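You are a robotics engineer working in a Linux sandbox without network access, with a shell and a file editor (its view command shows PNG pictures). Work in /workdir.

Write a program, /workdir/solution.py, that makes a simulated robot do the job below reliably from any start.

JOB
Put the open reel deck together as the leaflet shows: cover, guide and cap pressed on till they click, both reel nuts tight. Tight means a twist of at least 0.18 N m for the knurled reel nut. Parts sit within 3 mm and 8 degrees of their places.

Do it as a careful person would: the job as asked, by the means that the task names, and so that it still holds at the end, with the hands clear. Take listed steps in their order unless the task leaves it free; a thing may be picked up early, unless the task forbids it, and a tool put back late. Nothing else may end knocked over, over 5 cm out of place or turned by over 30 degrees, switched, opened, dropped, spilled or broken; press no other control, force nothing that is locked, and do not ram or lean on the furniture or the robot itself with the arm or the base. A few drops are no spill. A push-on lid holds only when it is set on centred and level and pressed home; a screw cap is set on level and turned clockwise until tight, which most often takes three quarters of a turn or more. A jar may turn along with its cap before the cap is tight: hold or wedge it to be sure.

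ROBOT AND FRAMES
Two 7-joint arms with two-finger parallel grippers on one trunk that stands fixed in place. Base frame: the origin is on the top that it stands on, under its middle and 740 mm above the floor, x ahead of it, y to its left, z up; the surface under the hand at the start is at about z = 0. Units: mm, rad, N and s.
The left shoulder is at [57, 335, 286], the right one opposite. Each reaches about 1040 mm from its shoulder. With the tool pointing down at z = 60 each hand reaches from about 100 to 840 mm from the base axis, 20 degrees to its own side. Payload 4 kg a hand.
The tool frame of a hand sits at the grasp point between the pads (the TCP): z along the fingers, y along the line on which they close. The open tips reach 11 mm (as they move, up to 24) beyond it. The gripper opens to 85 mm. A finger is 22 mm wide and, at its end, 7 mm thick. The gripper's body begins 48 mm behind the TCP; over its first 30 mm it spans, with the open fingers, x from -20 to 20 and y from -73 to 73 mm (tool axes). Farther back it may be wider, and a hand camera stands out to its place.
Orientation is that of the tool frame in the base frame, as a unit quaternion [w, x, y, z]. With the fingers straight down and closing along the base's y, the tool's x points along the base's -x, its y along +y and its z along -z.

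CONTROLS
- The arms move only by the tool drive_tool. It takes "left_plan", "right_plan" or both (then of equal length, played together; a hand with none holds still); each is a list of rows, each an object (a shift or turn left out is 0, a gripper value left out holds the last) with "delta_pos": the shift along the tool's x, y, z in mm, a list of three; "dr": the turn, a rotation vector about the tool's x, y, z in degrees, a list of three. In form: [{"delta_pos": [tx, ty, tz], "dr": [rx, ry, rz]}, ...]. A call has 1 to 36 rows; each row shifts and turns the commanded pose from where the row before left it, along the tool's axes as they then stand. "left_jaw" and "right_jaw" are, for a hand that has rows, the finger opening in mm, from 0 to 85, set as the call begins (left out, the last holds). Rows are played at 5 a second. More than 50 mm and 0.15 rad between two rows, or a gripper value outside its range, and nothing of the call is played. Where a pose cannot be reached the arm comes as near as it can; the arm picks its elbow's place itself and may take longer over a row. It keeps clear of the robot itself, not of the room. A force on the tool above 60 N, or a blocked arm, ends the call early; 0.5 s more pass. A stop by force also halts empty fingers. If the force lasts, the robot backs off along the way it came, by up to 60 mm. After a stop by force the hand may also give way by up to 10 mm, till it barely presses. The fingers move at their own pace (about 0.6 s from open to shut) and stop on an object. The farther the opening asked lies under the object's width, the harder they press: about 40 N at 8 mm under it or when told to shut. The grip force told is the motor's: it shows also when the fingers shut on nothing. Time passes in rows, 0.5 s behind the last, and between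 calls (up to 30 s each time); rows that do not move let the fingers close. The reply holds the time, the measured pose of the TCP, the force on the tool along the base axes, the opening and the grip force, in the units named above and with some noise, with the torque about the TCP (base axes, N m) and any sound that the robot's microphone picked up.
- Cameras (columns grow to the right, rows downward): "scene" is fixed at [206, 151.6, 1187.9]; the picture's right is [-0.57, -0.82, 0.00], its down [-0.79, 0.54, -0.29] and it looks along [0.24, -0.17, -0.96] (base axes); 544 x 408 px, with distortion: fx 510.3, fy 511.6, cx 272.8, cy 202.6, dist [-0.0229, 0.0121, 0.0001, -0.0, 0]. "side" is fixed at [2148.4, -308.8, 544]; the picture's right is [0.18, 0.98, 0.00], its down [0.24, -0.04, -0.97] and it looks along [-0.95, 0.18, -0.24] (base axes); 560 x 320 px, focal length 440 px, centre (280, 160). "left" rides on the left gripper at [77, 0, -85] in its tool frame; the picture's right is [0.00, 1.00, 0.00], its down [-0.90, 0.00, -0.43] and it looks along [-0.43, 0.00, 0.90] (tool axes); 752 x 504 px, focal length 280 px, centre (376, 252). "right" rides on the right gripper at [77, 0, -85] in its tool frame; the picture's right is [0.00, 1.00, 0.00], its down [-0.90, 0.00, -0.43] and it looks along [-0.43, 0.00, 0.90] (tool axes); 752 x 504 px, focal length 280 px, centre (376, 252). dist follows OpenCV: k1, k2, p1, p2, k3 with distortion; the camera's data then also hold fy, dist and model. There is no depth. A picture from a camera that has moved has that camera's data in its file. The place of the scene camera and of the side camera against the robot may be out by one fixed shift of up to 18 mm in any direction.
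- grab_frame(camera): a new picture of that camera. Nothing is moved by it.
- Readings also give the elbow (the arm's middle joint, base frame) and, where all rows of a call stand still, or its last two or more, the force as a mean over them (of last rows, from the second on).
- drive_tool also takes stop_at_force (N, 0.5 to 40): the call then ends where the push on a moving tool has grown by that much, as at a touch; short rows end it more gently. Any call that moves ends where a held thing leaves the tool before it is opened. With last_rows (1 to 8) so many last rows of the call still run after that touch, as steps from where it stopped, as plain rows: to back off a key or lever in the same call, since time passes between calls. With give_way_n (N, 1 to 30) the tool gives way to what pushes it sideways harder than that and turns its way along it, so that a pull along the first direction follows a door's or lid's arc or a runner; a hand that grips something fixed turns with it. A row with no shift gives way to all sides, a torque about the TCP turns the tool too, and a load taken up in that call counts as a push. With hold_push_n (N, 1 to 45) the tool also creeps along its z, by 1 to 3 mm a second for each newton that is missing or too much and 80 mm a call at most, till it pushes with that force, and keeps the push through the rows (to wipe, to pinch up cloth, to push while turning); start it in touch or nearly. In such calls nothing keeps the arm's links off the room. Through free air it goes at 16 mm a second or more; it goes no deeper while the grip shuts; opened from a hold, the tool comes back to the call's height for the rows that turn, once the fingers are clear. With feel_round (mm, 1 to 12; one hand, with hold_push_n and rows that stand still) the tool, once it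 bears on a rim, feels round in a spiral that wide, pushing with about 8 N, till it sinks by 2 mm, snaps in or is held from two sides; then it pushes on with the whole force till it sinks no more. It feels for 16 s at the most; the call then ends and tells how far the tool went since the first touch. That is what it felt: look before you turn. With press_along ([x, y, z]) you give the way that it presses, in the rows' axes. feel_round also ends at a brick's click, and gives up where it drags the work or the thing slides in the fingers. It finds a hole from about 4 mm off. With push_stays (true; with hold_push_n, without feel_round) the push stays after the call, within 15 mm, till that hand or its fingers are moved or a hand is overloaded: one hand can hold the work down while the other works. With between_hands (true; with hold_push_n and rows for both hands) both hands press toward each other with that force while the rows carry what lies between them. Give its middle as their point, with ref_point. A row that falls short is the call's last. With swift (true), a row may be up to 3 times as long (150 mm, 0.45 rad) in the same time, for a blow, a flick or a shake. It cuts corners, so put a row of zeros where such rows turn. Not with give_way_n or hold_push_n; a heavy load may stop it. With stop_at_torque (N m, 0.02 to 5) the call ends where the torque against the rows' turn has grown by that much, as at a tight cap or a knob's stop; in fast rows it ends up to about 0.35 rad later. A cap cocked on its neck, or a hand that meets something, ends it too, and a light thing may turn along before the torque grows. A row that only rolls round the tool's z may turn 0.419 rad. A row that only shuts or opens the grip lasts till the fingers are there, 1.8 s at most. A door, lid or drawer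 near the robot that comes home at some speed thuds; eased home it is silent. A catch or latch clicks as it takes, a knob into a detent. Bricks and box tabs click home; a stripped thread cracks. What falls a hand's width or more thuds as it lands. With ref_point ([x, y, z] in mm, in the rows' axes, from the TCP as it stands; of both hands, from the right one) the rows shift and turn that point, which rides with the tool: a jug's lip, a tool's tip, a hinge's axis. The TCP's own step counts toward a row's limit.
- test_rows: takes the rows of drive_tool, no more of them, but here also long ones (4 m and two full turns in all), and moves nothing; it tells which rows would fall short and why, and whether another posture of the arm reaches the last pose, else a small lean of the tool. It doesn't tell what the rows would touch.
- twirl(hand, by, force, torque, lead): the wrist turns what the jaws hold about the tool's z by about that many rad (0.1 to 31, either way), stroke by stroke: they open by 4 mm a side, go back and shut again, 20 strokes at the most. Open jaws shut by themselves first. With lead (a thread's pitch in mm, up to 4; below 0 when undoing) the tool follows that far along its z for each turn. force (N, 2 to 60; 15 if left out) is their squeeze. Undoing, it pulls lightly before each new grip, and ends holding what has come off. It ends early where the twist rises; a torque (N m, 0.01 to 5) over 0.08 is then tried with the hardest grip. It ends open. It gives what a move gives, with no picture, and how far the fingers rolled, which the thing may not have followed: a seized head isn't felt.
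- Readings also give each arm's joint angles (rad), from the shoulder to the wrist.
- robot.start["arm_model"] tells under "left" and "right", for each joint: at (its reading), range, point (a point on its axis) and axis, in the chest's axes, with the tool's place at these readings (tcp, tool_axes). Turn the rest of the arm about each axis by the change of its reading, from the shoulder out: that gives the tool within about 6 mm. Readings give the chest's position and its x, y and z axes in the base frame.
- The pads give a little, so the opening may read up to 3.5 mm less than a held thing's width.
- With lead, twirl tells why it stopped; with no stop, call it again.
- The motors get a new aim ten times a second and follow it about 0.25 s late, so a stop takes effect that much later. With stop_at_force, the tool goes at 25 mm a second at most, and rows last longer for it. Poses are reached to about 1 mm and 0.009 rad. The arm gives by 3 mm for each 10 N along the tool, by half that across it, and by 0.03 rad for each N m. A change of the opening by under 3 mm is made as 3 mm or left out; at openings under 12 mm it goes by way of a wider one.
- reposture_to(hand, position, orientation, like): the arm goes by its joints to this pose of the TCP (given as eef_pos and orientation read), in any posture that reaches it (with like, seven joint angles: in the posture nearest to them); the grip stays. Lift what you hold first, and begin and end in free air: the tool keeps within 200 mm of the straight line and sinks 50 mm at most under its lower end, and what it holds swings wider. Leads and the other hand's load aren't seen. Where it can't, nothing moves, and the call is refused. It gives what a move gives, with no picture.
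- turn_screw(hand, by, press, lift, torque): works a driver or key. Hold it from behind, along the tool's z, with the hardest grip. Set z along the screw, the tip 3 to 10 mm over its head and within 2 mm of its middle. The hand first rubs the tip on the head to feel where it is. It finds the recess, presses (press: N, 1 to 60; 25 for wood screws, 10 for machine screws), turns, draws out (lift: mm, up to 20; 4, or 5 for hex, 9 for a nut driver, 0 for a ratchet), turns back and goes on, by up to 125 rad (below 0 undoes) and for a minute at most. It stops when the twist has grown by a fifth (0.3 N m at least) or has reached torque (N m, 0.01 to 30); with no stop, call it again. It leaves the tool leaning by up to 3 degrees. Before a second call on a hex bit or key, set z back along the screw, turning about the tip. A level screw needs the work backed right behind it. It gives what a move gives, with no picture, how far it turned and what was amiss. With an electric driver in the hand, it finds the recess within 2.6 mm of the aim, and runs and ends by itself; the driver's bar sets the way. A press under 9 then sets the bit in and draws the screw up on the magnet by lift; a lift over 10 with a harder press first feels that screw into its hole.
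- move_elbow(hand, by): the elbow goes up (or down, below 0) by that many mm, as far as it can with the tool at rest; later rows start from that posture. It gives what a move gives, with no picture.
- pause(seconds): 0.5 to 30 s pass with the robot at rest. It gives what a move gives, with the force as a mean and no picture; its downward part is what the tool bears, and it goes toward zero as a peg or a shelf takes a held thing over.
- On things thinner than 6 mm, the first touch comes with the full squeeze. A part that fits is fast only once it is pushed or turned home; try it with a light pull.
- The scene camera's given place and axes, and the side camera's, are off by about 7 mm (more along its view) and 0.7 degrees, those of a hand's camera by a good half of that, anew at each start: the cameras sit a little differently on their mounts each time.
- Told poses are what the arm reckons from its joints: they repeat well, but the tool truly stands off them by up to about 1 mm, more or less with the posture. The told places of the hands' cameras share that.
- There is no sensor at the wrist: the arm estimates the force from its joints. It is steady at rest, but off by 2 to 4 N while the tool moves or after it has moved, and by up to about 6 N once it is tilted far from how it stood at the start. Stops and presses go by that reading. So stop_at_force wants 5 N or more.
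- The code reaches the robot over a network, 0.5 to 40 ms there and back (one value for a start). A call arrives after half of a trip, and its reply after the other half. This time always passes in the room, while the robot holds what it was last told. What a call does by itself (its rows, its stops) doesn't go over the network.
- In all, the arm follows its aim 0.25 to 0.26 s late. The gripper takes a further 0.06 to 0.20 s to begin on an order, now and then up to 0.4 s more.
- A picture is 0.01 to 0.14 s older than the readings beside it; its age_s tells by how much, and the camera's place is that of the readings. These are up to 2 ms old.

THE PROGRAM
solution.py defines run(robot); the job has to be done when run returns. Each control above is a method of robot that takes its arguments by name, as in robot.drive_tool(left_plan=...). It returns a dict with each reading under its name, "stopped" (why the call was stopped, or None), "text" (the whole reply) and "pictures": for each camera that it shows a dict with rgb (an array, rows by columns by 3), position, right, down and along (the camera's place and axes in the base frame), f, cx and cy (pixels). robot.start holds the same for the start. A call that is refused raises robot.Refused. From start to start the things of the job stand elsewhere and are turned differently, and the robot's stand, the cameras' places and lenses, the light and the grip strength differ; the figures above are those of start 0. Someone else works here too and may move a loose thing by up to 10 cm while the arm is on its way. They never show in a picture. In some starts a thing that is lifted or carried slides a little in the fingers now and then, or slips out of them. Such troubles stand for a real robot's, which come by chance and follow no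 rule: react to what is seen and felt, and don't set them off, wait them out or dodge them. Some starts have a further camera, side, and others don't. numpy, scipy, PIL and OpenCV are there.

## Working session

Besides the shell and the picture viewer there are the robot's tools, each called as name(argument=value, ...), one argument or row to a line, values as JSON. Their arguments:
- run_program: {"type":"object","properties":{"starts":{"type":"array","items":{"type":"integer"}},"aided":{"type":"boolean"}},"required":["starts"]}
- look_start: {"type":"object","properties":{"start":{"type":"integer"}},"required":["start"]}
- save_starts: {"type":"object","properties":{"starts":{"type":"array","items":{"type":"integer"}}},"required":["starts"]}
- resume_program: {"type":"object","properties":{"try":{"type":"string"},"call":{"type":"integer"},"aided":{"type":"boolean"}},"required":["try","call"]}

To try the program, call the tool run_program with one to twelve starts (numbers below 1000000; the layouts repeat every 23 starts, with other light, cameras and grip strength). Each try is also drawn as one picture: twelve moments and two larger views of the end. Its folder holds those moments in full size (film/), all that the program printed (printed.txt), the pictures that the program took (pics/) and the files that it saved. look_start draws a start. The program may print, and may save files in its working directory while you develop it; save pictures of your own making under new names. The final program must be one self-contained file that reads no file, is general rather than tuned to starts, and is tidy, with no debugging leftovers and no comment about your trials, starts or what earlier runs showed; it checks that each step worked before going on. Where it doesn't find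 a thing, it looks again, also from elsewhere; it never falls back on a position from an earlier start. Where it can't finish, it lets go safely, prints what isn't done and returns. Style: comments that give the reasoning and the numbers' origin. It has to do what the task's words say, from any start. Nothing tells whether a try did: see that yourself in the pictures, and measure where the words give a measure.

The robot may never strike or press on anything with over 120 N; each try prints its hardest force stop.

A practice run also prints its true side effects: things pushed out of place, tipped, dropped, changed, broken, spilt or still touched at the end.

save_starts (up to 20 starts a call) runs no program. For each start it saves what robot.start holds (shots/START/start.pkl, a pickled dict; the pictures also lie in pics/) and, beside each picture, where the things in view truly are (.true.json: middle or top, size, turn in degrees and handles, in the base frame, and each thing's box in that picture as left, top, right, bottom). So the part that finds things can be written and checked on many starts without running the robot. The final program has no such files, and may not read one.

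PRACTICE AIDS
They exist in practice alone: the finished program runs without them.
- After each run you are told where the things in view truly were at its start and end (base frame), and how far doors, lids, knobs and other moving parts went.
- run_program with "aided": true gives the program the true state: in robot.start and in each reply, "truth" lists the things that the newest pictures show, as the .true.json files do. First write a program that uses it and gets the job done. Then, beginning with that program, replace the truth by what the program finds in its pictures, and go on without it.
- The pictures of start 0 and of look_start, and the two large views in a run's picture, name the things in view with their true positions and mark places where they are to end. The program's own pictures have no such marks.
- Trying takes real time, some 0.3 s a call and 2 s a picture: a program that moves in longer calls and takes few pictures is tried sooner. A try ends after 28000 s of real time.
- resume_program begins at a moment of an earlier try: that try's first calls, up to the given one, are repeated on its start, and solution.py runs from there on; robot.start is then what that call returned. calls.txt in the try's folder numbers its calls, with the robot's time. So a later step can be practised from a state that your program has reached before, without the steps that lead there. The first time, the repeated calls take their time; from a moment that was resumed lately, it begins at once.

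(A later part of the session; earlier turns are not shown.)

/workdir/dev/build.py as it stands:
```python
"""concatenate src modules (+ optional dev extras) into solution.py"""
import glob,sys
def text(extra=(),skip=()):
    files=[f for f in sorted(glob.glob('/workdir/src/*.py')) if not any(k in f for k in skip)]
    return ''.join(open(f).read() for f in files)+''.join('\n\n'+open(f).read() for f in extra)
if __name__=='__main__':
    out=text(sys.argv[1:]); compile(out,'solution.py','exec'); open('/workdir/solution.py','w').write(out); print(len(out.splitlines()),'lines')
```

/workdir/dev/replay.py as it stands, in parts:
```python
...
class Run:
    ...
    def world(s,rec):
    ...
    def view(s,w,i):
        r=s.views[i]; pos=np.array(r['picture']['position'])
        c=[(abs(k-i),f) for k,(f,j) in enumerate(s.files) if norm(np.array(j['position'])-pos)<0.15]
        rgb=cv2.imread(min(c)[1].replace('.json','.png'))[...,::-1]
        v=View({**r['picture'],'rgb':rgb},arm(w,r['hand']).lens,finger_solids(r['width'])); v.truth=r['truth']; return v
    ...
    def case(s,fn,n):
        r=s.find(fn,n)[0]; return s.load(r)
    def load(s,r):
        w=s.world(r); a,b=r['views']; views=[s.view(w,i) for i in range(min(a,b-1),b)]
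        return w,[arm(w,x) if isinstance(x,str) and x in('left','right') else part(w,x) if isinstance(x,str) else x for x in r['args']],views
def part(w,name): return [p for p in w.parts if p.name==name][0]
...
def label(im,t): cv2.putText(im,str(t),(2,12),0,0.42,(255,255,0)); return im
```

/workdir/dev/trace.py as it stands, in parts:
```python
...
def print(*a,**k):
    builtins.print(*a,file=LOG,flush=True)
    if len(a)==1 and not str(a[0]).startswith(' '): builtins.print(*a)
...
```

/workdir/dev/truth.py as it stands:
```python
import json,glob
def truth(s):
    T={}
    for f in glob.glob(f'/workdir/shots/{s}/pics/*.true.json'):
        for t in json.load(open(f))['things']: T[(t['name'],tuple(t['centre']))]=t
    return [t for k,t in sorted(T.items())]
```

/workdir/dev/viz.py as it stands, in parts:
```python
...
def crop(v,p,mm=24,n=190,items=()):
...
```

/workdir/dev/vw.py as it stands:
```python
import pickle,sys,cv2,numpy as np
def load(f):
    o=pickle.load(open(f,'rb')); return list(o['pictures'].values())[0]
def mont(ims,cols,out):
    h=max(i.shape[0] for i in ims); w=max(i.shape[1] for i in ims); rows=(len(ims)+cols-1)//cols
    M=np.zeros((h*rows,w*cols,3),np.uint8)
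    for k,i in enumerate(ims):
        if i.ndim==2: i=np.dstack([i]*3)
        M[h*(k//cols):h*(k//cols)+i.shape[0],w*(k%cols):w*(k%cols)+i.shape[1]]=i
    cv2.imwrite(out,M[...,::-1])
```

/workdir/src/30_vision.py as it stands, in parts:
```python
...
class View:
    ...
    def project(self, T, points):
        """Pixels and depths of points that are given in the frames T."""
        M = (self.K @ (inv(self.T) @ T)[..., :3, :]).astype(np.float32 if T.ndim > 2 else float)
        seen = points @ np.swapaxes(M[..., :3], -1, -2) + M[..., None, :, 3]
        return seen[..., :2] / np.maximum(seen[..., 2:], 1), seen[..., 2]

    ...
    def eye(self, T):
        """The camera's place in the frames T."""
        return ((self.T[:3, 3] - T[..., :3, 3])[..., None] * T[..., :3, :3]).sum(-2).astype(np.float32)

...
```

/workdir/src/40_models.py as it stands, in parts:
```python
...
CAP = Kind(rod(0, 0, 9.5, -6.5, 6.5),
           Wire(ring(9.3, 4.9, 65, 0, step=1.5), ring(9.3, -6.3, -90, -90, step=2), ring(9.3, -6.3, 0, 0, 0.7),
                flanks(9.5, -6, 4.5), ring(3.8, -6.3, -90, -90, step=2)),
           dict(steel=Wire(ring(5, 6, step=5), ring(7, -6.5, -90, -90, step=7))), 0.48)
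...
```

```bash
cd /workdir && cat src/72_finding.py && cat dev/replay.py dev/viz.py
```

```text
# ---------------------------------------------------------------------------
# Finding the parts.
# ---------------------------------------------------------------------------

HINT, LIKELY, SURE = 0.42, 0.62, 0.8    # steps of likeness: worth a closer look, taken for it, beyond doubt
STANDING, OVERTURNED, FALLEN = range(3)  # ways a part may lie: upright, in any level stance, or anyhow and on anything


def ground(world, spots):
    """For places on the table: the height of what lies there, and, beside a board, the vector
    from the board's edge to the place."""
    height, beside = np.zeros(len(spots)), np.full((len(spots), 3), 1e3)
    for T, body, top in [(board, BOARD_BODY, BOARD) for board in world.boards] + [(world.deck, DECK_BODY[0], PLATE)]:
        local = move(inv(T @ body.T), spots) * (1, 1, 0)
        out = (local - local.clip(-body.half, body.half)) @ T[:3, :3].T
        height[norm(out, axis=1) < 0.01] = top
        if body is BOARD_BODY:
            beside = np.where(norm(out, axis=1, keepdims=True) < norm(beside, axis=1, keepdims=True), out, beside)
    return height, beside


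def stances(kind, every):
    """The orientations in which a part can rest on a level: upright, or with every, all of them."""
    def turned_round(R, span, step):
        return turn(Z, np.arange(0, span, step) * DEG) @ R
    flat, side, head = np.eye(4), turn(X, np.pi / 2), turn(X, np.pi)
    if kind is REEL:
        return turned_round(flat, 120, 8)
    if kind is COVER:
        ways = [turned_round(flat, 180, 9)]
        others = [turned_round(head, 180, 9), turned_round(side, 360, 9), turned_round(turn(Y, np.pi / 2), 360, 15)]
    else:
        ways = [flat[None]]
        others = [turned_round(side, 180, 18)] if kind.either_way_up else [head[None], turned_round(side, 360, 18)]
    return np.concatenate(ways + others * every)


def resting(kind, R, spots, height, beside):
    """A part's poses at spots in the stance R: level, and tipped off a board's edge onto the table."""
    points = move(R, kind.balls[:, :3])
    half, spots = -points[:, 2].min(), spots * (1, 1, 0)
    near = (height == 0) & (norm(beside, axis=1) < norm(points[:, :2], axis=1).max() + 4)
    away, out = norm(beside[near], axis=1), unit(beside[near])
    reach, tilt = (out @ points.T).max(1), 0
    for _ in range(4):      # its underside lies on the edge, and its far rim on the table
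        overhang = ((away - half * np.sin(tilt)) / np.cos(tilt)).clip(0, reach)
        tilt = np.arcsin(np.minimum(BOARD / (reach + overhang), 0.75))
    z = BOARD - overhang * np.sin(tilt) + half * np.cos(tilt)
    tipped = pose(spots[near] + z[:, None] * Z) @ turn(np.cross(Z, out), tilt)
    return np.concatenate([pose(spots + (height + half)[:, None] * Z), tipped]) @ R


def supports(world, part, spots):
    """The places where the part may have come down: spots on the ground, and once more those that
    lie over another part, on top of that. Each with its height and its vector from a board's edge."""
    height, beside = ground(world, spots)
    layers = [(spots, height, beside)]
    for other in world.known([part]):
        on = other.solid().distance(spots[:, 0], spots[:, 1], other.T[2, 3]) < 0
        layers.append((spots[on], 0 * height[on] + other.solid().high[2], beside[on]))
    return map(np.concatenate, zip(*layers))


def guesses(world, part, spots, views, ways):
    """The poses in which the part may rest level at spots, or sit on its post or stand."""
    kind = part.kind
    spots, height, beside = supports(world, part, spots) if ways == FALLEN else (spots, *ground(world, spots))
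    poses = [world.deck @ pose(h * Z) @ part.seat.T for h in np.arange(0, part.seat.rise + 2, 2)]
    poses += [board @ pose(REEL_STAND) for board in world.boards if kind is REEL]
    poses = [T @ stances(kind, False) for T in poses if norm(spots[:, :2] - T[:2, 3], axis=1).min() < 10]
    if kind is not REEL:    # most places have the wrong colour for it, however it lies
        keep = tint(kind.patches, pose(spots * (1, 1, 0) + (height + kind.height / 2)[:, None] * Z), views) > 0.12
        spots, height, beside = spots[keep], height[keep], beside[keep]
    return np.concatenate(poses + [resting(kind, R, spots, height, beside) for R in stances(kind, ways > STANDING)])


def tumbles(world, part, spots, views):
    """Poses in which the part may lean on something near spots after a fall, its lowest point on
    some support. They are too many to try all: random ones are scored on blurred edges, and the best improved."""
    kind, random = part.kind, np.random.default_rng(0)
    size, centre = norm(kind.body.half[1:]) if kind.body.is_round else norm(kind.body.half), spots.mean(0)
    radius = norm(spots - centre, axis=1).max()
    feet, height, _ = supports(world, part, disc(centre, radius + size, 1.5))
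    feet[:, 2] = height
    props = np.zeros(len(feet), bool)
    for solid in world.fixtures() + [other.solid() for other in world.known([part])]:
        props |= (solid.high[2] > height + 3) & (solid.distance(*feet.T) < 2 * size)
    if not props.any():
        return np.zeros((0, 4, 4))
    R = pose(R=Rotation.random(4000, random_state=0).as_matrix())
    R = R[R[:, 2, 2] > 0.2] if kind is REEL else R
    points = move(R, kind.balls[:, :3])
    R[:, :3, 3] = -points[np.arange(len(R)), points[..., 2].argmin(1)]
    poses = pose(random.choice(feet[props], 150000)) @ random.choice(R, 150000)
    poses = poses[norm((poses[:, :3, 3] - centre)[:, :2], axis=1) < radius]
    colour = colour_fit(part, poses, views)
    keep = np.argsort(-colour)[:40000]
    wire = kind.wire.thinned(50)
    scores = match(wire, poses[keep], views, 4) * colour[keep]
    return climb(lambda T: match(wire, T, views, 2.2) * colour_fit(part, T, views), poses[keep[np.argsort(-scores)[:150]]],
                 np.repeat([2.5, 3 / size], 3), 5, 40)[0]


def colour_fit(part, poses, views):
    """Wrong colours take up to 60 % off a score. The silver reel mirrors its surroundings: it only has to be not red."""
    share = tint(part.kind.patches, poses, views)
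    return 0.4 + 0.6 * (1 - share if part.name == 'silver reel' else share)


def likeness(part, poses, views):
    """How well the pictures show the part at each pose; about 1 where it is."""
    return match(part.kind.wire, poses, views, 1.2) * colour_fit(part, poses, views) / part.kind.usual


def improved(part, starts, views, spread=(1.2, 1.2, 0.4, 0.04, 0.04, 0.05)):
    """The starts moved to where the likeness is greatest, and that likeness, the best first."""
    turning = min(1, 25 / part.kind.body.half[0])   # a big part's rim goes a long way for a small turn
    return climb(lambda T: likeness(part, T, views), starts, spread * np.repeat([1, turning], 3), 5, 40)


def sightings(world, part, spots, views, ways, count=1):
    """The count likeliest poses of the part at spots, with their likeness, the best first.
    Leaning ones are tried only if no level one is beyond doubt."""
    found = likeliest(world, part, guesses(world, part, spots, world.shaded(views, part), ways), views, count)
    if ways == FALLEN and not any(score > SURE for _, score in found):
        found += likeliest(world, part, tumbles(world, part, spots, views), views, count)
    best = []
    for T, score in sorted(found, key=lambda found: -found[1]):
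        if all(norm(T[:3, 3] - other[:3, 3]) > part.kind.body.half[1] for other, _ in best):
            best.append((T, score))
    return best[:count]


def likeliest(world, part, poses, views, count):
    """Enough of the best of poses for count sightings, improved and with their likeness."""
    for other in world.known([part]):
        poses = poses[other.solid().distance(*poses[:, :3, 3].T) > 3]
    if not len(poses):
        return []
    colour = colour_fit(part, poses, views)
    keep = np.argsort(-colour)[:max(200, (colour > 0.55).sum())]
    scores = match(part.kind.wire.thinned(70), poses[keep], views, 2.2) * colour[keep]
    return list(zip(*improved(part, distinct(poses[keep], scores, 3 * count + 6), views)))


def distinct(poses, scores, count):
    """The best poses that differ from each other by 7 mm or by 40 degrees of their axis."""
    poses, best = poses[np.argsort(-scores)[:3000]], []
    while len(poses) and len(best) < count:
        best.append(poses[0])
        poses = poses[(norm(poses[:, :3, 3] - best[-1][:3, 3], axis=1) > 7) | (poses[:, :3, 2] @ best[-1][:3, 2] < 0.77)]
    return best


def disc(centre, radius, step):
    spots = grid(*[np.arange(-(radius // step), radius // step + 1) * step] * 2, [0])
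    return centre * (1, 1, 0) + spots[norm(spots, axis=1) <= radius]


def settled(kind, T, views):
    """T fitted finely. Tilts are measured to about 2 degrees, and a part on a board's edge leans
    by 9 or more: so less than 6 is taken as none."""
    T, _ = refine(kind.wire, T, views, (1.5, 1.5, 0.7, 0.05, 0.05, 0.05), (2.5, 1.5))
    up = unit(T[2, :3] * (np.abs(T[2, :3]) > 0.1))
    T = nudge(T, np.r_[0, 0, 0, np.cross(T[:3, :3] @ up, Z)])
    return refine(kind.wire, T, views, (1, 1, 0.5, 0, 0, 0.02), (1.5,))[0]


def open_end(kind, T, views):
    """Cover, guide and cap are open at one end only. Below 0 if the pictures show that at the lower
    end of T, above 0 if at the upper, and 0 if they show no end. A hole is at most 0.4 times as
    bright as the face round it, the middle of a closed end at least 0.7 times; the cover's closed
    end is known by its stripe, which is less teal than the rest by 0.4 or more."""
    if kind is COVER:
        middle, face = (grid(np.arange(-24, 25, 2.0), ys, [0]) for ys in ([0], [-7, 7]))
    else:
        middle, face = disc(np.zeros(3), 3.5, 0.7), ring(6.5, 0, step=1.5)[:, :3]
    votes = 0
    for view, end in itertools.product(views, (-1, 1)):
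        centre = end * kind.height / 2 * Z
        pixels, depth = view.project(T, centre + np.vstack([middle, face]))
        if end * unit(view.eye(T) - centre)[2] < 0.38 or view.shows(pixels, depth).mean() < 0.85:
            continue
        if kind is COVER:
            inner, outer = np.split(view.sample(view.colours()['teal'], pixels) / 255, [len(middle)])
            votes += end * (0.6 - 3 * (outer.mean() - inner.mean()))
        else:
            inner, outer = np.split(view.sample(view.rgb, pixels).mean(1) + 1, [len(middle)])
            votes += end * np.log(0.56 * np.percentile(outer, 15) / np.percentile(inner, 15))
    return votes


def inspect(arm, part, T, expected=False):
    """Measure the part, which should be near T, from close by: from two sides, or up to four while
    there is doubt. Returns whether it is there; just where it is expected, a hint of it will do."""
    world, kind, views, origin = arm.world, part.kind, [], T[:3, 3]
    one_ended = kind in (COVER, GUIDE, CAP)
    for count in range(1, 5):
        doubted_end = T[:3, 2] if count > 2 and one_ended else None
        views.append(arm.look_at(T[:3, 3], 230 if kind is REEL else 175, views, slant=30, along=doubted_end))
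        if count == 1:
            continue
        found, score = (sightings(world, part, disc(T[:3, 3], 14, 2), views, FALLEN) + [(None, 0)])[0]
        if score < HINT:
            if count == 2 and T is part.T:      # it was known to be here, so it gets a third look
                continue
            return False
        T = settled(kind, found, views)
        end = open_end(kind, T, views) if one_ended else -1
        if score > SURE and abs(end) > 0.3:
            break
    if score < LIKELY and not (expected and norm(T[:3, 3] - origin) < 2):
        return False
    upside_down = end > 0 or (T[2, 2] < -0.1 and (kind.either_way_up or end == 0))
    part.T, part.seen_by = T @ turn(X, np.pi * upside_down), arm
    take_stock(world, part, views)
    return True


def take_stock(world, centre, views):
    """Measure the neighbours of the part centre anew: the fingers will pass within millimetres of
    them, each arm reckons a little differently, and someone may have moved one."""
    for i, board in enumerate(world.boards):
        T, share = refine(BOARD_WIRE, board, world.shaded(views), 1.5 * LEVEL, (3, 1.5))
        if share > 0.5:
            world.boards[i] = T
    for part in world.known([centre]):
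        if not part.fitted and norm(part.T[:3, 3] - centre.T[:3, 3]) < 160:
            (T,), (score,) = improved(part, [part.T], world.shaded(views, part))
            if score > LIKELY:
                part.T = settled(part.kind, T, views)
            elif score < HINT:
                for T, score in sightings(world, part, disc(part.T[:3, 3], MOVED, 3), views, STANDING):
                    if score > SURE:
                        part.T, part.seen_by = T, None


def track_down(world, part):
    """Search the desk, which runs along the deck, outward from where the part was last seen; then
    once more, from other places and at a lower angle."""
    start = world.deck[:3, 3] if part.last_seen is None else part.last_seen
    for slant, xs, ys in (20, np.arange(-630, 631, 180), [-150, 30, 210]), (42, np.arange(-540, 541, 180), [-200, -50, 120, 300]):
        centres = move(world.deck, grid(xs, ys, [-PLATE]))
        for centre in [start * (1, 1, 0), *sorted(centres, key=lambda centre: norm(centre - start))]:
            arm, views = world.arms_near(centre)[0], []
            try:
                for _ in range(2):
                    views.append(arm.look_at(centre + ground(world, centre[None])[0] * Z, 270, views, slant=slant))
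                for T, score in sightings(world, part, disc(centre, 135, 3), views, FALLEN, 3):
                    if score > HINT and inspect(arm, part, T):
                        return
            except Trouble:     # not every place can be looked at
                continue
    raise GiveUp(f'the {part.name} is nowhere to be seen')


def survey(robot, world):
    """Find the deck, the leaflet, the boards and, roughly, the parts; those that stay hidden are
    searched for when their turn comes."""
    for arm in world.arms:
        arm.retire()
    find_deck(robot, world)
    sides = []
    for arm in world.arms:
        survey_deck(arm, world)
        side = np.sign(arm.chain.shoulder[1] * world.deck[1, 0])
        views = survey_side(arm, world, side)
        world.boards.append(find_board(world, side, views))
        sides.append((move(world.deck, grid(side * np.arange(170, 545, 4), np.arange(-245, 230, 4), [-PLATE])), views))
    # The plainest come first: their places are then ruled out for the others.
    for kind in (REEL, PLATTER, COVER, ROLLER, NUT, GUIDE, CAP):
        for part in (part for part in world.parts if part.kind is kind):
            ways = OVERTURNED if kind is GUIDE else STANDING    # the others look much the same on their heads
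            found = [found for spots, views in sides for found in sightings(world, part, spots, views, ways)]
            T, score = max(found, key=lambda found: found[1], default=(None, 0))
            part.T = T if score > HINT else None
    for kind in (PLATTER, NUT):     # of two alike, the one farther left goes to the supply spindle
        supply, take_up = (part for part in world.parts if part.kind is kind)
        if take_up.T is not None and (supply.T - take_up.T)[:3, 3] @ world.deck[:3, 0] > 0:
            supply.T, take_up.T = take_up.T, supply.T
exec(open('/workdir/dev/viz.py').read())
class Run:
    def __init__(s,name):
        s.dir=glob.glob(f'/workdir/runs/{name}')[0]; D=pickle.load(open(s.dir+'/trace.pkl','rb')); s.rec,s.views=D['rec'],D['views']
        s.files=[(f,json.load(open(f))) for f in sorted(glob.glob(s.dir+'/pics/*_left.json')+glob.glob(s.dir+'/pics/*_right.json')) if '/000_' not in f]
        s.start=pickle.load(open('/workdir/shots/0/start.pkl','rb')) if 'start' not in D else D['start']
    def world(s,rec):
        st=rec['state']; w=World(); w.deck,w.leaflet,w.boards=st['deck'],st['leaflet'],list(st['boards'])
        for p,(T,f,l,sh) in zip(w.parts,st['parts']): p.T,p.fitted,p.last_seen,p.shunned=T,f,l,sh
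        class R: start=s.start
        w.arms=[Arm(R,h,w) for h in ('right','left')]
        for a,d in zip(w.arms,st['arms']):
            a.lens.mount,a.lens.gains=d['mount'],d['gains']
            for k in ('deck','T','aim','q','width','jaw','in_hand'): setattr(a,k,d[k])
            a.held=part(w,d['held']) if d['held'] else None
        return w
    def view(s,w,i):
        r=s.views[i]; pos=np.array(r['picture']['position'])
        c=[(abs(k-i),f) for k,(f,j) in enumerate(s.files) if norm(np.array(j['position'])-pos)<0.15]
        rgb=cv2.imread(min(c)[1].replace('.json','.png'))[...,::-1]
        v=View({**r['picture'],'rgb':rgb},arm(w,r['hand']).lens,finger_solids(r['width'])); v.truth=r['truth']; return v
    def find(s,fn,n=None):
        return [r for r in s.rec if r['fn']==fn and (n is None or r['views'][1]==n)]
    def case(s,fn,n):
        r=s.find(fn,n)[0]; return s.load(r)
    def load(s,r):
        w=s.world(r); a,b=r['views']; views=[s.view(w,i) for i in range(min(a,b-1),b)]
        return w,[arm(w,x) if isinstance(x,str) and x in('left','right') else part(w,x) if isinstance(x,str) else x for x in r['args']],views
def part(w,name): return [p for p in w.parts if p.name==name][0]
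def arm(w,h): return w.arms[h=='left']
def label(im,t): cv2.putText(im,str(t),(2,12),0,0.42,(255,255,0)); return im
import sys; sys.path.insert(0,'/workdir/dev')
import build,time,pickle,glob,json; exec(build.text(skip=['90_']))
from vw import mont
from truth import truth
np.set_printoptions(precision=2,suppress=True,linewidth=200)
def draw(view,items,k=1,im=None):
    im=cv2.resize(view.rgb,None,fx=k,fy=k,interpolation=cv2.INTER_CUBIC) if im is None else im
    for wire,T,col in items:
        px,al,w=view.outline(wire,T)
        for p,a,ww in zip(px,al,w):
            if ww>0:
                c=(p+0.5)*k-0.5; cv2.line(im,tuple(np.int32((c-a*1.5)*16)),tuple(np.int32((c+a*1.5)*16)),col,1,cv2.LINE_AA,4)
    return im
def yaw(T): return np.degrees(np.arctan2(T[1,0],T[0,0]))
def tpose(t): return pose(t['centre'])@turn(Z,t['yaw']*DEG)
def tget(T,name): return [t for t in T if t['name']==name]
def toview(rec,lens):
    v=View({**rec['picture'],'rgb':cv2.imdecode(rec['picture']['rgb'],1)},lens,finger_solids(rec['width'])); v.rec=rec; return v
def survey(path):
    D=pickle.load(open(path,'rb')); D['lens']={}
    for h in ('right','left'):
        L=D['lens'][h]=Lens(); L.mount=D[h+'_mount']
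        for k in ('_deck','_side'): D[h+k]=[toview(r,L) for r in D[h+k]]
        white_balance(D[h+'_T'],D[h+'_deck'],L)
    return D
KINDS={'head cover':COVER,'rubber pinch roller':ROLLER,'brass tape guide':GUIDE,'roller cap':CAP,'reel platter':PLATTER,'knurled reel nut':NUT,'silver tape reel':REEL,'empty red reel':REEL}
def crop(v,p,mm=24,n=190,items=()):
    px,d=v.project(np.eye(4),np.array([p],float)); r=mm*279.9/d[0]; k=n/(2*r)
    M=np.array([[k,0,n/2-k*px[0,0]],[0,k,n/2-k*px[0,1]]]); im=cv2.warpAffine(v.rgb,M,(n,n),flags=cv2.INTER_CUBIC)
    for wire,T,col in items:
        q,al,w=v.outline(wire,T)
        for a,b,ww in zip(q@M[:,:2].T+M[:,2],al,w):
            if ww>0: cv2.line(im,tuple(np.int32((a-b*2)*16)),tuple(np.int32((a+b*2)*16)),col,1,cv2.LINE_AA,4)
    return im
```

```bash
cd /workdir && head -8 runs/026_start63/log.txt | cut -c1-170; cat > dev/r1.py <<'E'
exec(open('/workdir/dev/replay.py').read())
R=Run('026_start63')
w,args,views=R.load([r for r in R.rec if r['fn']=='inspect'][0])
for p in w.parts: print(p.name, None if p.T is None else p.T[:3,3])
print([b[:3,3] for b in w.boards], w.deck[:3,3])
ims=[]
for i in range(0,24):
    v=R.view(w,i); px,d=v.project(np.eye(4),np.array([[160,-92,16.]]))
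    if d[0]>0 and 0<px[0,0]<752 and 0<px[0,1]<504: ims.append(label(crop(v,[160,-92,16],60,240),f'{i} {R.views[i]["hand"]} {px[0].round()}'))
w2,args,views=R.case('inspect',102)
T=[r for r in R.rec if r['fn']=='plan_pick'][-1]; w3=R.world(T); c=part(w3,'roller cap').T; print(c)
for v in views: ims.append(crop(v,c[:3,3],40,240,[(CAP.wire,c,(255,0,0))]))
cv2.imwrite('/workdir/dbg.png',mont(ims,5)[...,::-1])
E
cat dev/vw.py; python3 dev/r1.py
```

```text
survey missing [] t88 #20 cpu 68
  inspect l head cover True [1.04] n2 shift 0.5 tilt 9 hole -4.8 true-est [ 0.1  1.8 -1.2] tilt 9 t177 #22
head cover: left upright pitch 45 w 71/85 cost 18
head cover: right lying pitch 75 w 35/51 cost 36
head cover: left upright pitch 45 w 71/85 cost 18
  hold w 75.1 d [0. 0. 0.] r [0. 0. 0.] true-est [ 0.8 -0.1  0.4] tilt 9 t217 #24
  deck d [-0.1  0.4]
  lower upright [-0.2 -0.1  5.5] touch
import pickle,sys,cv2,numpy as np
def load(f):
    o=pickle.load(open(f,'rb')); return list(o['pictures'].values())[0]
def mont(ims,cols,out):
    h=max(i.shape[0] for i in ims); w=max(i.shape[1] for i in ims); rows=(len(ims)+cols-1)//cols
    M=np.zeros((h*rows,w*cols,3),np.uint8)
    for k,i in enumerate(ims):
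        if i.ndim==2: i=np.dstack([i]*3)
        M[h*(k//cols):h*(k//cols)+i.shape[0],w*(k%cols):w*(k%cols)+i.shape[1]]=i
    cv2.imwrite(out,M[...,::-1])
head cover [900.31 188.45  18.03]
pinch roller [725.42 334.58  16.81]
tape guide [ 441.   -250.3    18.98]
roller cap [740.07 447.22   6.91]
supply platter [ 311.6  -119.92   17.28]
take-up platter [824.32 363.6    7.16]
silver reel [ 230.6  -128.32   50.95]
red reel [654.36 277.97  49.82]
supply nut [ 362.91 -239.64   18.27]
take-up nut [687.73 128.94  17.79]
[array([ 276.71, -187.63,    0.53]), array([707.02, 225.07,  -0.19])] [509.1    9.41  68.02]
[[  0.79   0.     0.61 343.73]
 [  0.61  -0.    -0.79 184.83]
 [ -0.     1.    -0.     8.28]
 [  0.     0.     0.     1.  ]]Traceback (most recent call last):
  File "/workdir/dev/r1.py", line 13, in <module>
    cv2.imwrite('/workdir/dbg.png',mont(ims,5)[...,::-1])
                                   ~~~~^^^^^^^
TypeError: mont() missing 1 required positional argument: 'out'
```

```bash
cd /workdir && cat src/70_survey.py src/50_world.py
```

```text
# ---------------------------------------------------------------------------
# Finding the deck, the leaflet and the boards.
# ---------------------------------------------------------------------------

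LEVEL = np.array([1, 1, 0, 0, 0, 0.008])    # spread of a thing that only shifts and turns on a level
MOVED = 112                                 # someone may move a thing by up to 10 cm


def level_poses(T, xs, ys, degrees):
    """A grid of shifts and turns in the frame T."""
    g = grid(xs, ys, degrees)
    return T @ pose(g * (1, 1, 0)) @ turn(Z, g[:, 2] * DEG)


def search(wire, poses, views, step):
    """The best of poses, which lie about step mm apart, improved; and its score."""
    scores = match(wire.thinned(60), poses, views, 3)
    best, score = climb(lambda T: match(wire, T, views, 1.5), poses[np.argsort(-scores)[:25]], LEVEL * step / 2)
    return best[0], score[0]


def find_deck(robot, world):
    """Roughly from the scene camera, or else from a hand; the deck's wire scores about 0.65
    on the deck and up to 0.45 elsewhere."""
    poses = level_poses(pose(PLATE * Z), np.arange(200, 850, 12), np.arange(-450, 450, 12), np.arange(0, 360, 6))
    world.deck, score = search(DECK_WIRE, poses, [View(robot.grab_frame(camera='scene')['pictures']['scene'])], 12)
    for arm in world.arms:
        if score > 0.5:
            return
        world.deck = None
        view = arm.look_at(np.array([480, 0.2 * arm.chain.shoulder[1], PLATE]), 450)
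        arm.retire()
        world.deck, score = search(DECK_WIRE, poses, [view], 12)
    if score < 0.4:
        raise Trouble('the deck was not found')


def calibrate(deck, views, lens):
    """Fit the deck and the camera's mount together. Till then each picture shows the deck
    somewhere else, by up to 15 mm, so its edges are first looked for view by view."""
    as_seen = []
    for view in views:
        view.shade([])
        near = deck @ pose(grid(*[np.arange(-20, 21, 4)] * 3))
        starts = near[np.argsort(-match(DECK_WIRE, near, [view], 3))[:8]]
        best, _ = climb(lambda T: match(DECK_WIRE, T, [view], 1.5), starts, np.array([2, 2, 2, 0.005, 0.005, 0.01]))
        as_seen.append(best[0])
    return refine(DECK_FINE, deck, views, (8, 8, 0.1, 0.002, 0.002, 0.03), (40, 5, 3, 2, 1.5), lens, as_seen)


def white_balance(deck, views, lens):
    """Take the deck's plate, most of which is bare, as this camera's white."""
    plate = grid(np.arange(-140, 141, 8), np.arange(-80, 116, 8), [0.0])
    colours = []
    for view in views:
        pixels, depth = view.project(deck, plate)
        colours.append(view.sample(view.rgb, pixels)[view.shows(pixels, depth)])
    lens.gains = 1 / np.median(np.vstack(colours), 0)


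def survey_deck(arm, world):
    """Look at the deck from several sides and with several rolls of the hand: that gives both
    its pose, as this arm reckons, and how the camera sits on its mount."""
    views = [arm.look_at(place(world.deck, 0, 0, 0), 400)]
    near = np.arange(-48, 49, 6)
    world.deck, _ = search(DECK_WIRE, level_poses(world.deck, near, near, np.arange(-4, 5, 2)), views, 6)
    if world.leaflet is None:
        front = [views[0]]
        for x in (-80, 80):
            front.append(arm.look_at(place(world.deck, x, 200, 40), 420, front, slant=30))
        poses = level_poses(world.deck @ pose(-PLATE * Z), np.arange(-160, 161, 10), np.arange(220, 481, 10),
                            np.arange(-36, 37, 3))
        world.leaflet, _ = search(LEAFLET_WIRE, poses, front, 10)
    for _ in range(4):
        views.append(arm.look_at(place(world.deck, 0, -10, 0), 240, views, slant=42, fresh_roll=True))
    arm.deck, share = calibrate(world.deck, views, arm.lens)
    if share < 0.6:     # nine in ten of the samples find their edge when the fit is right
        raise Trouble(f'the {arm.hand} camera does not make out the deck')
    white_balance(arm.deck, views, arm.lens)
    world.deck = arm.deck


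def follow_deck(arm):
    """Look for the deck anew; if it has been moved, so has all that is on it. Returns whether it has."""
    world, views = arm.world, []
    for _ in range(2):
        views.append(arm.look_at(arm.deck[:3, 3], 330, views, slant=20))
    near = np.arange(-MOVED, MOVED, 7)
    T, _ = search(DECK_WIRE, level_poses(arm.deck, near, near, np.arange(-30, 31, 3)), views, 7)
    T, share = refine(DECK_WIRE, T, views, 2 * LEVEL)
    if share < 0.4 or np.less(gap(T, arm.deck), (2, DEG)).all():
        return False
    shift = T @ inv(arm.deck)
    for part in world.known():
        if part.T[2, 3] > PLATE:
            part.T = shift @ part.T
    for knower in (world, *world.arms):
        knower.deck = shift @ knower.deck
    return True


def survey_side(arm, world, side):
    """Four pictures that cover the table on one side of the deck (side is -1 or 1)."""
    return [arm.look_at(place(world.deck, side * x, y, -PLATE), 300)
            for x, y in ((265, -105), (430, -105), (430, 105), (265, 105))]


def find_board(world, side, views):
    """The board on that side. Its wire is the same both ways round; its reel stands toward the back."""
    poses = level_poses(world.deck @ pose(-PLATE * Z), side * np.arange(250, 430, 6), np.arange(-150, 151, 6),
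                        np.arange(-24, 25, 2))
    board, _ = search(BOARD_WIRE, poses, world.shaded(views), 6)
    return refine(BOARD_WIRE, board, views, 3 * LEVEL)[0]


# ---------------------------------------------------------------------------
# What is known about the table.
# ---------------------------------------------------------------------------

class Part:
    """One part: where it is (None while that isn't known) and whether it is on the deck yet."""

    def __init__(self, step, name, kind, seat):
        self.step, self.name, self.kind, self.seat = step, name, kind, seat
        self.T, self.last_seen, self.fitted = None, None, False
        self.seen_by = None         # the arm that has measured T from close by
        self.shunned = []           # poses of the hand from which a grip has failed
        self.cornered = False       # whether no grip with the usual room was found

    def solid(self):
        return self.kind.body.moved(self.T)

    def is_near_seat(self, deck, height):
        """Whether it is on its post, at most that high over its seat. The tilt of a small round part
        is seen only roughly, but its post keeps it upright."""
        off = inv(deck @ self.seat.T) @ self.T
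        if self.kind in (COVER, REEL):
            is_straight = min(gap(turn(Z, degrees * DEG), off)[1] for degrees in self.kind.turns) < 6 * DEG
        else:
            is_straight = off[2, 2] > np.cos(15 * DEG)
        return is_straight and norm(off[:2, 3]) < 2.5 and off[2, 3] < height

    def lose(self, T):
        """It is no longer where it was known to be, at T."""
        self.T, self.last_seen, self.seen_by = None, T[:3, 3], None


class World:
    """Poses of everything found so far, and the solids that follow from them."""

    def __init__(self):
        self.deck, self.leaflet, self.boards, self.arms = None, None, [], []
        self.parts = [Part(*step) for step in STEPS]

    def known(self, without=()):
        return [part for part in self.parts if part.T is not None and part not in without]

    def arms_near(self, point):
        return sorted(self.arms, key=lambda arm: norm(arm.chain.shoulder - point))

    def blinds(self, without=()):
        """What may hide a part from a camera."""
        solids = [rod(*arm.chain.shoulder[:2], 48, 0, 340) for arm in self.arms]
        if self.deck is not None:
            solids += [s.moved(self.deck) for s in DECK_BODY]
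        if self.leaflet is not None:
            solids.append(LEAFLET_BODY[0].moved(self.leaflet))
        return solids + [part.solid() for part in self.known(without)]

    def shaded(self, views, *without):
        """The views, told what hides what; the parts that are looked for hide nothing."""
        for view in views:
            view.shade(self.blinds(without))
        return views

    def fixtures(self):
        """The deck and the boards with all that stands out from them."""
        deck = [] if self.deck is None else [s.moved(self.deck) for s in (*DECK_BODY, *DECK_FITTINGS, *POSTS.values())]
        return deck + [s.moved(board) for board in self.boards for s in (BOARD_BODY, *BOARD_POSTS)]

    def obstacles(self, arm, without=(), links=False):
        """What that arm's hand, or its links, must keep clear of."""
        # Until the leaflet, the tallest thing on the table, is found, it may be anywhere.
        solids = [box(-3000, 3000, -3000, 3000, -500, 265 if self.leaflet is None else 0), *POLE]
        for other in self.arms:
            if other is not arm:
                solids += other.as_solids()
            if other is not arm or not links:
                solids.append(rod(*other.chain.shoulder[:2], 52, 0, 350))
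        if self.leaflet is not None:
            solids += [s.moved(self.leaflet) for s in LEAFLET_BODY]
        return solids + self.fixtures() + [part.solid() for part in self.known(without)]
```

```bash
cd /workdir && sed -i "s#^cv2.imwrite.*#mont(ims,5,'/workdir/dbg.png')#" dev/r1.py && python3 dev/r1.py >/dev/null
```

```text
(no output)
```

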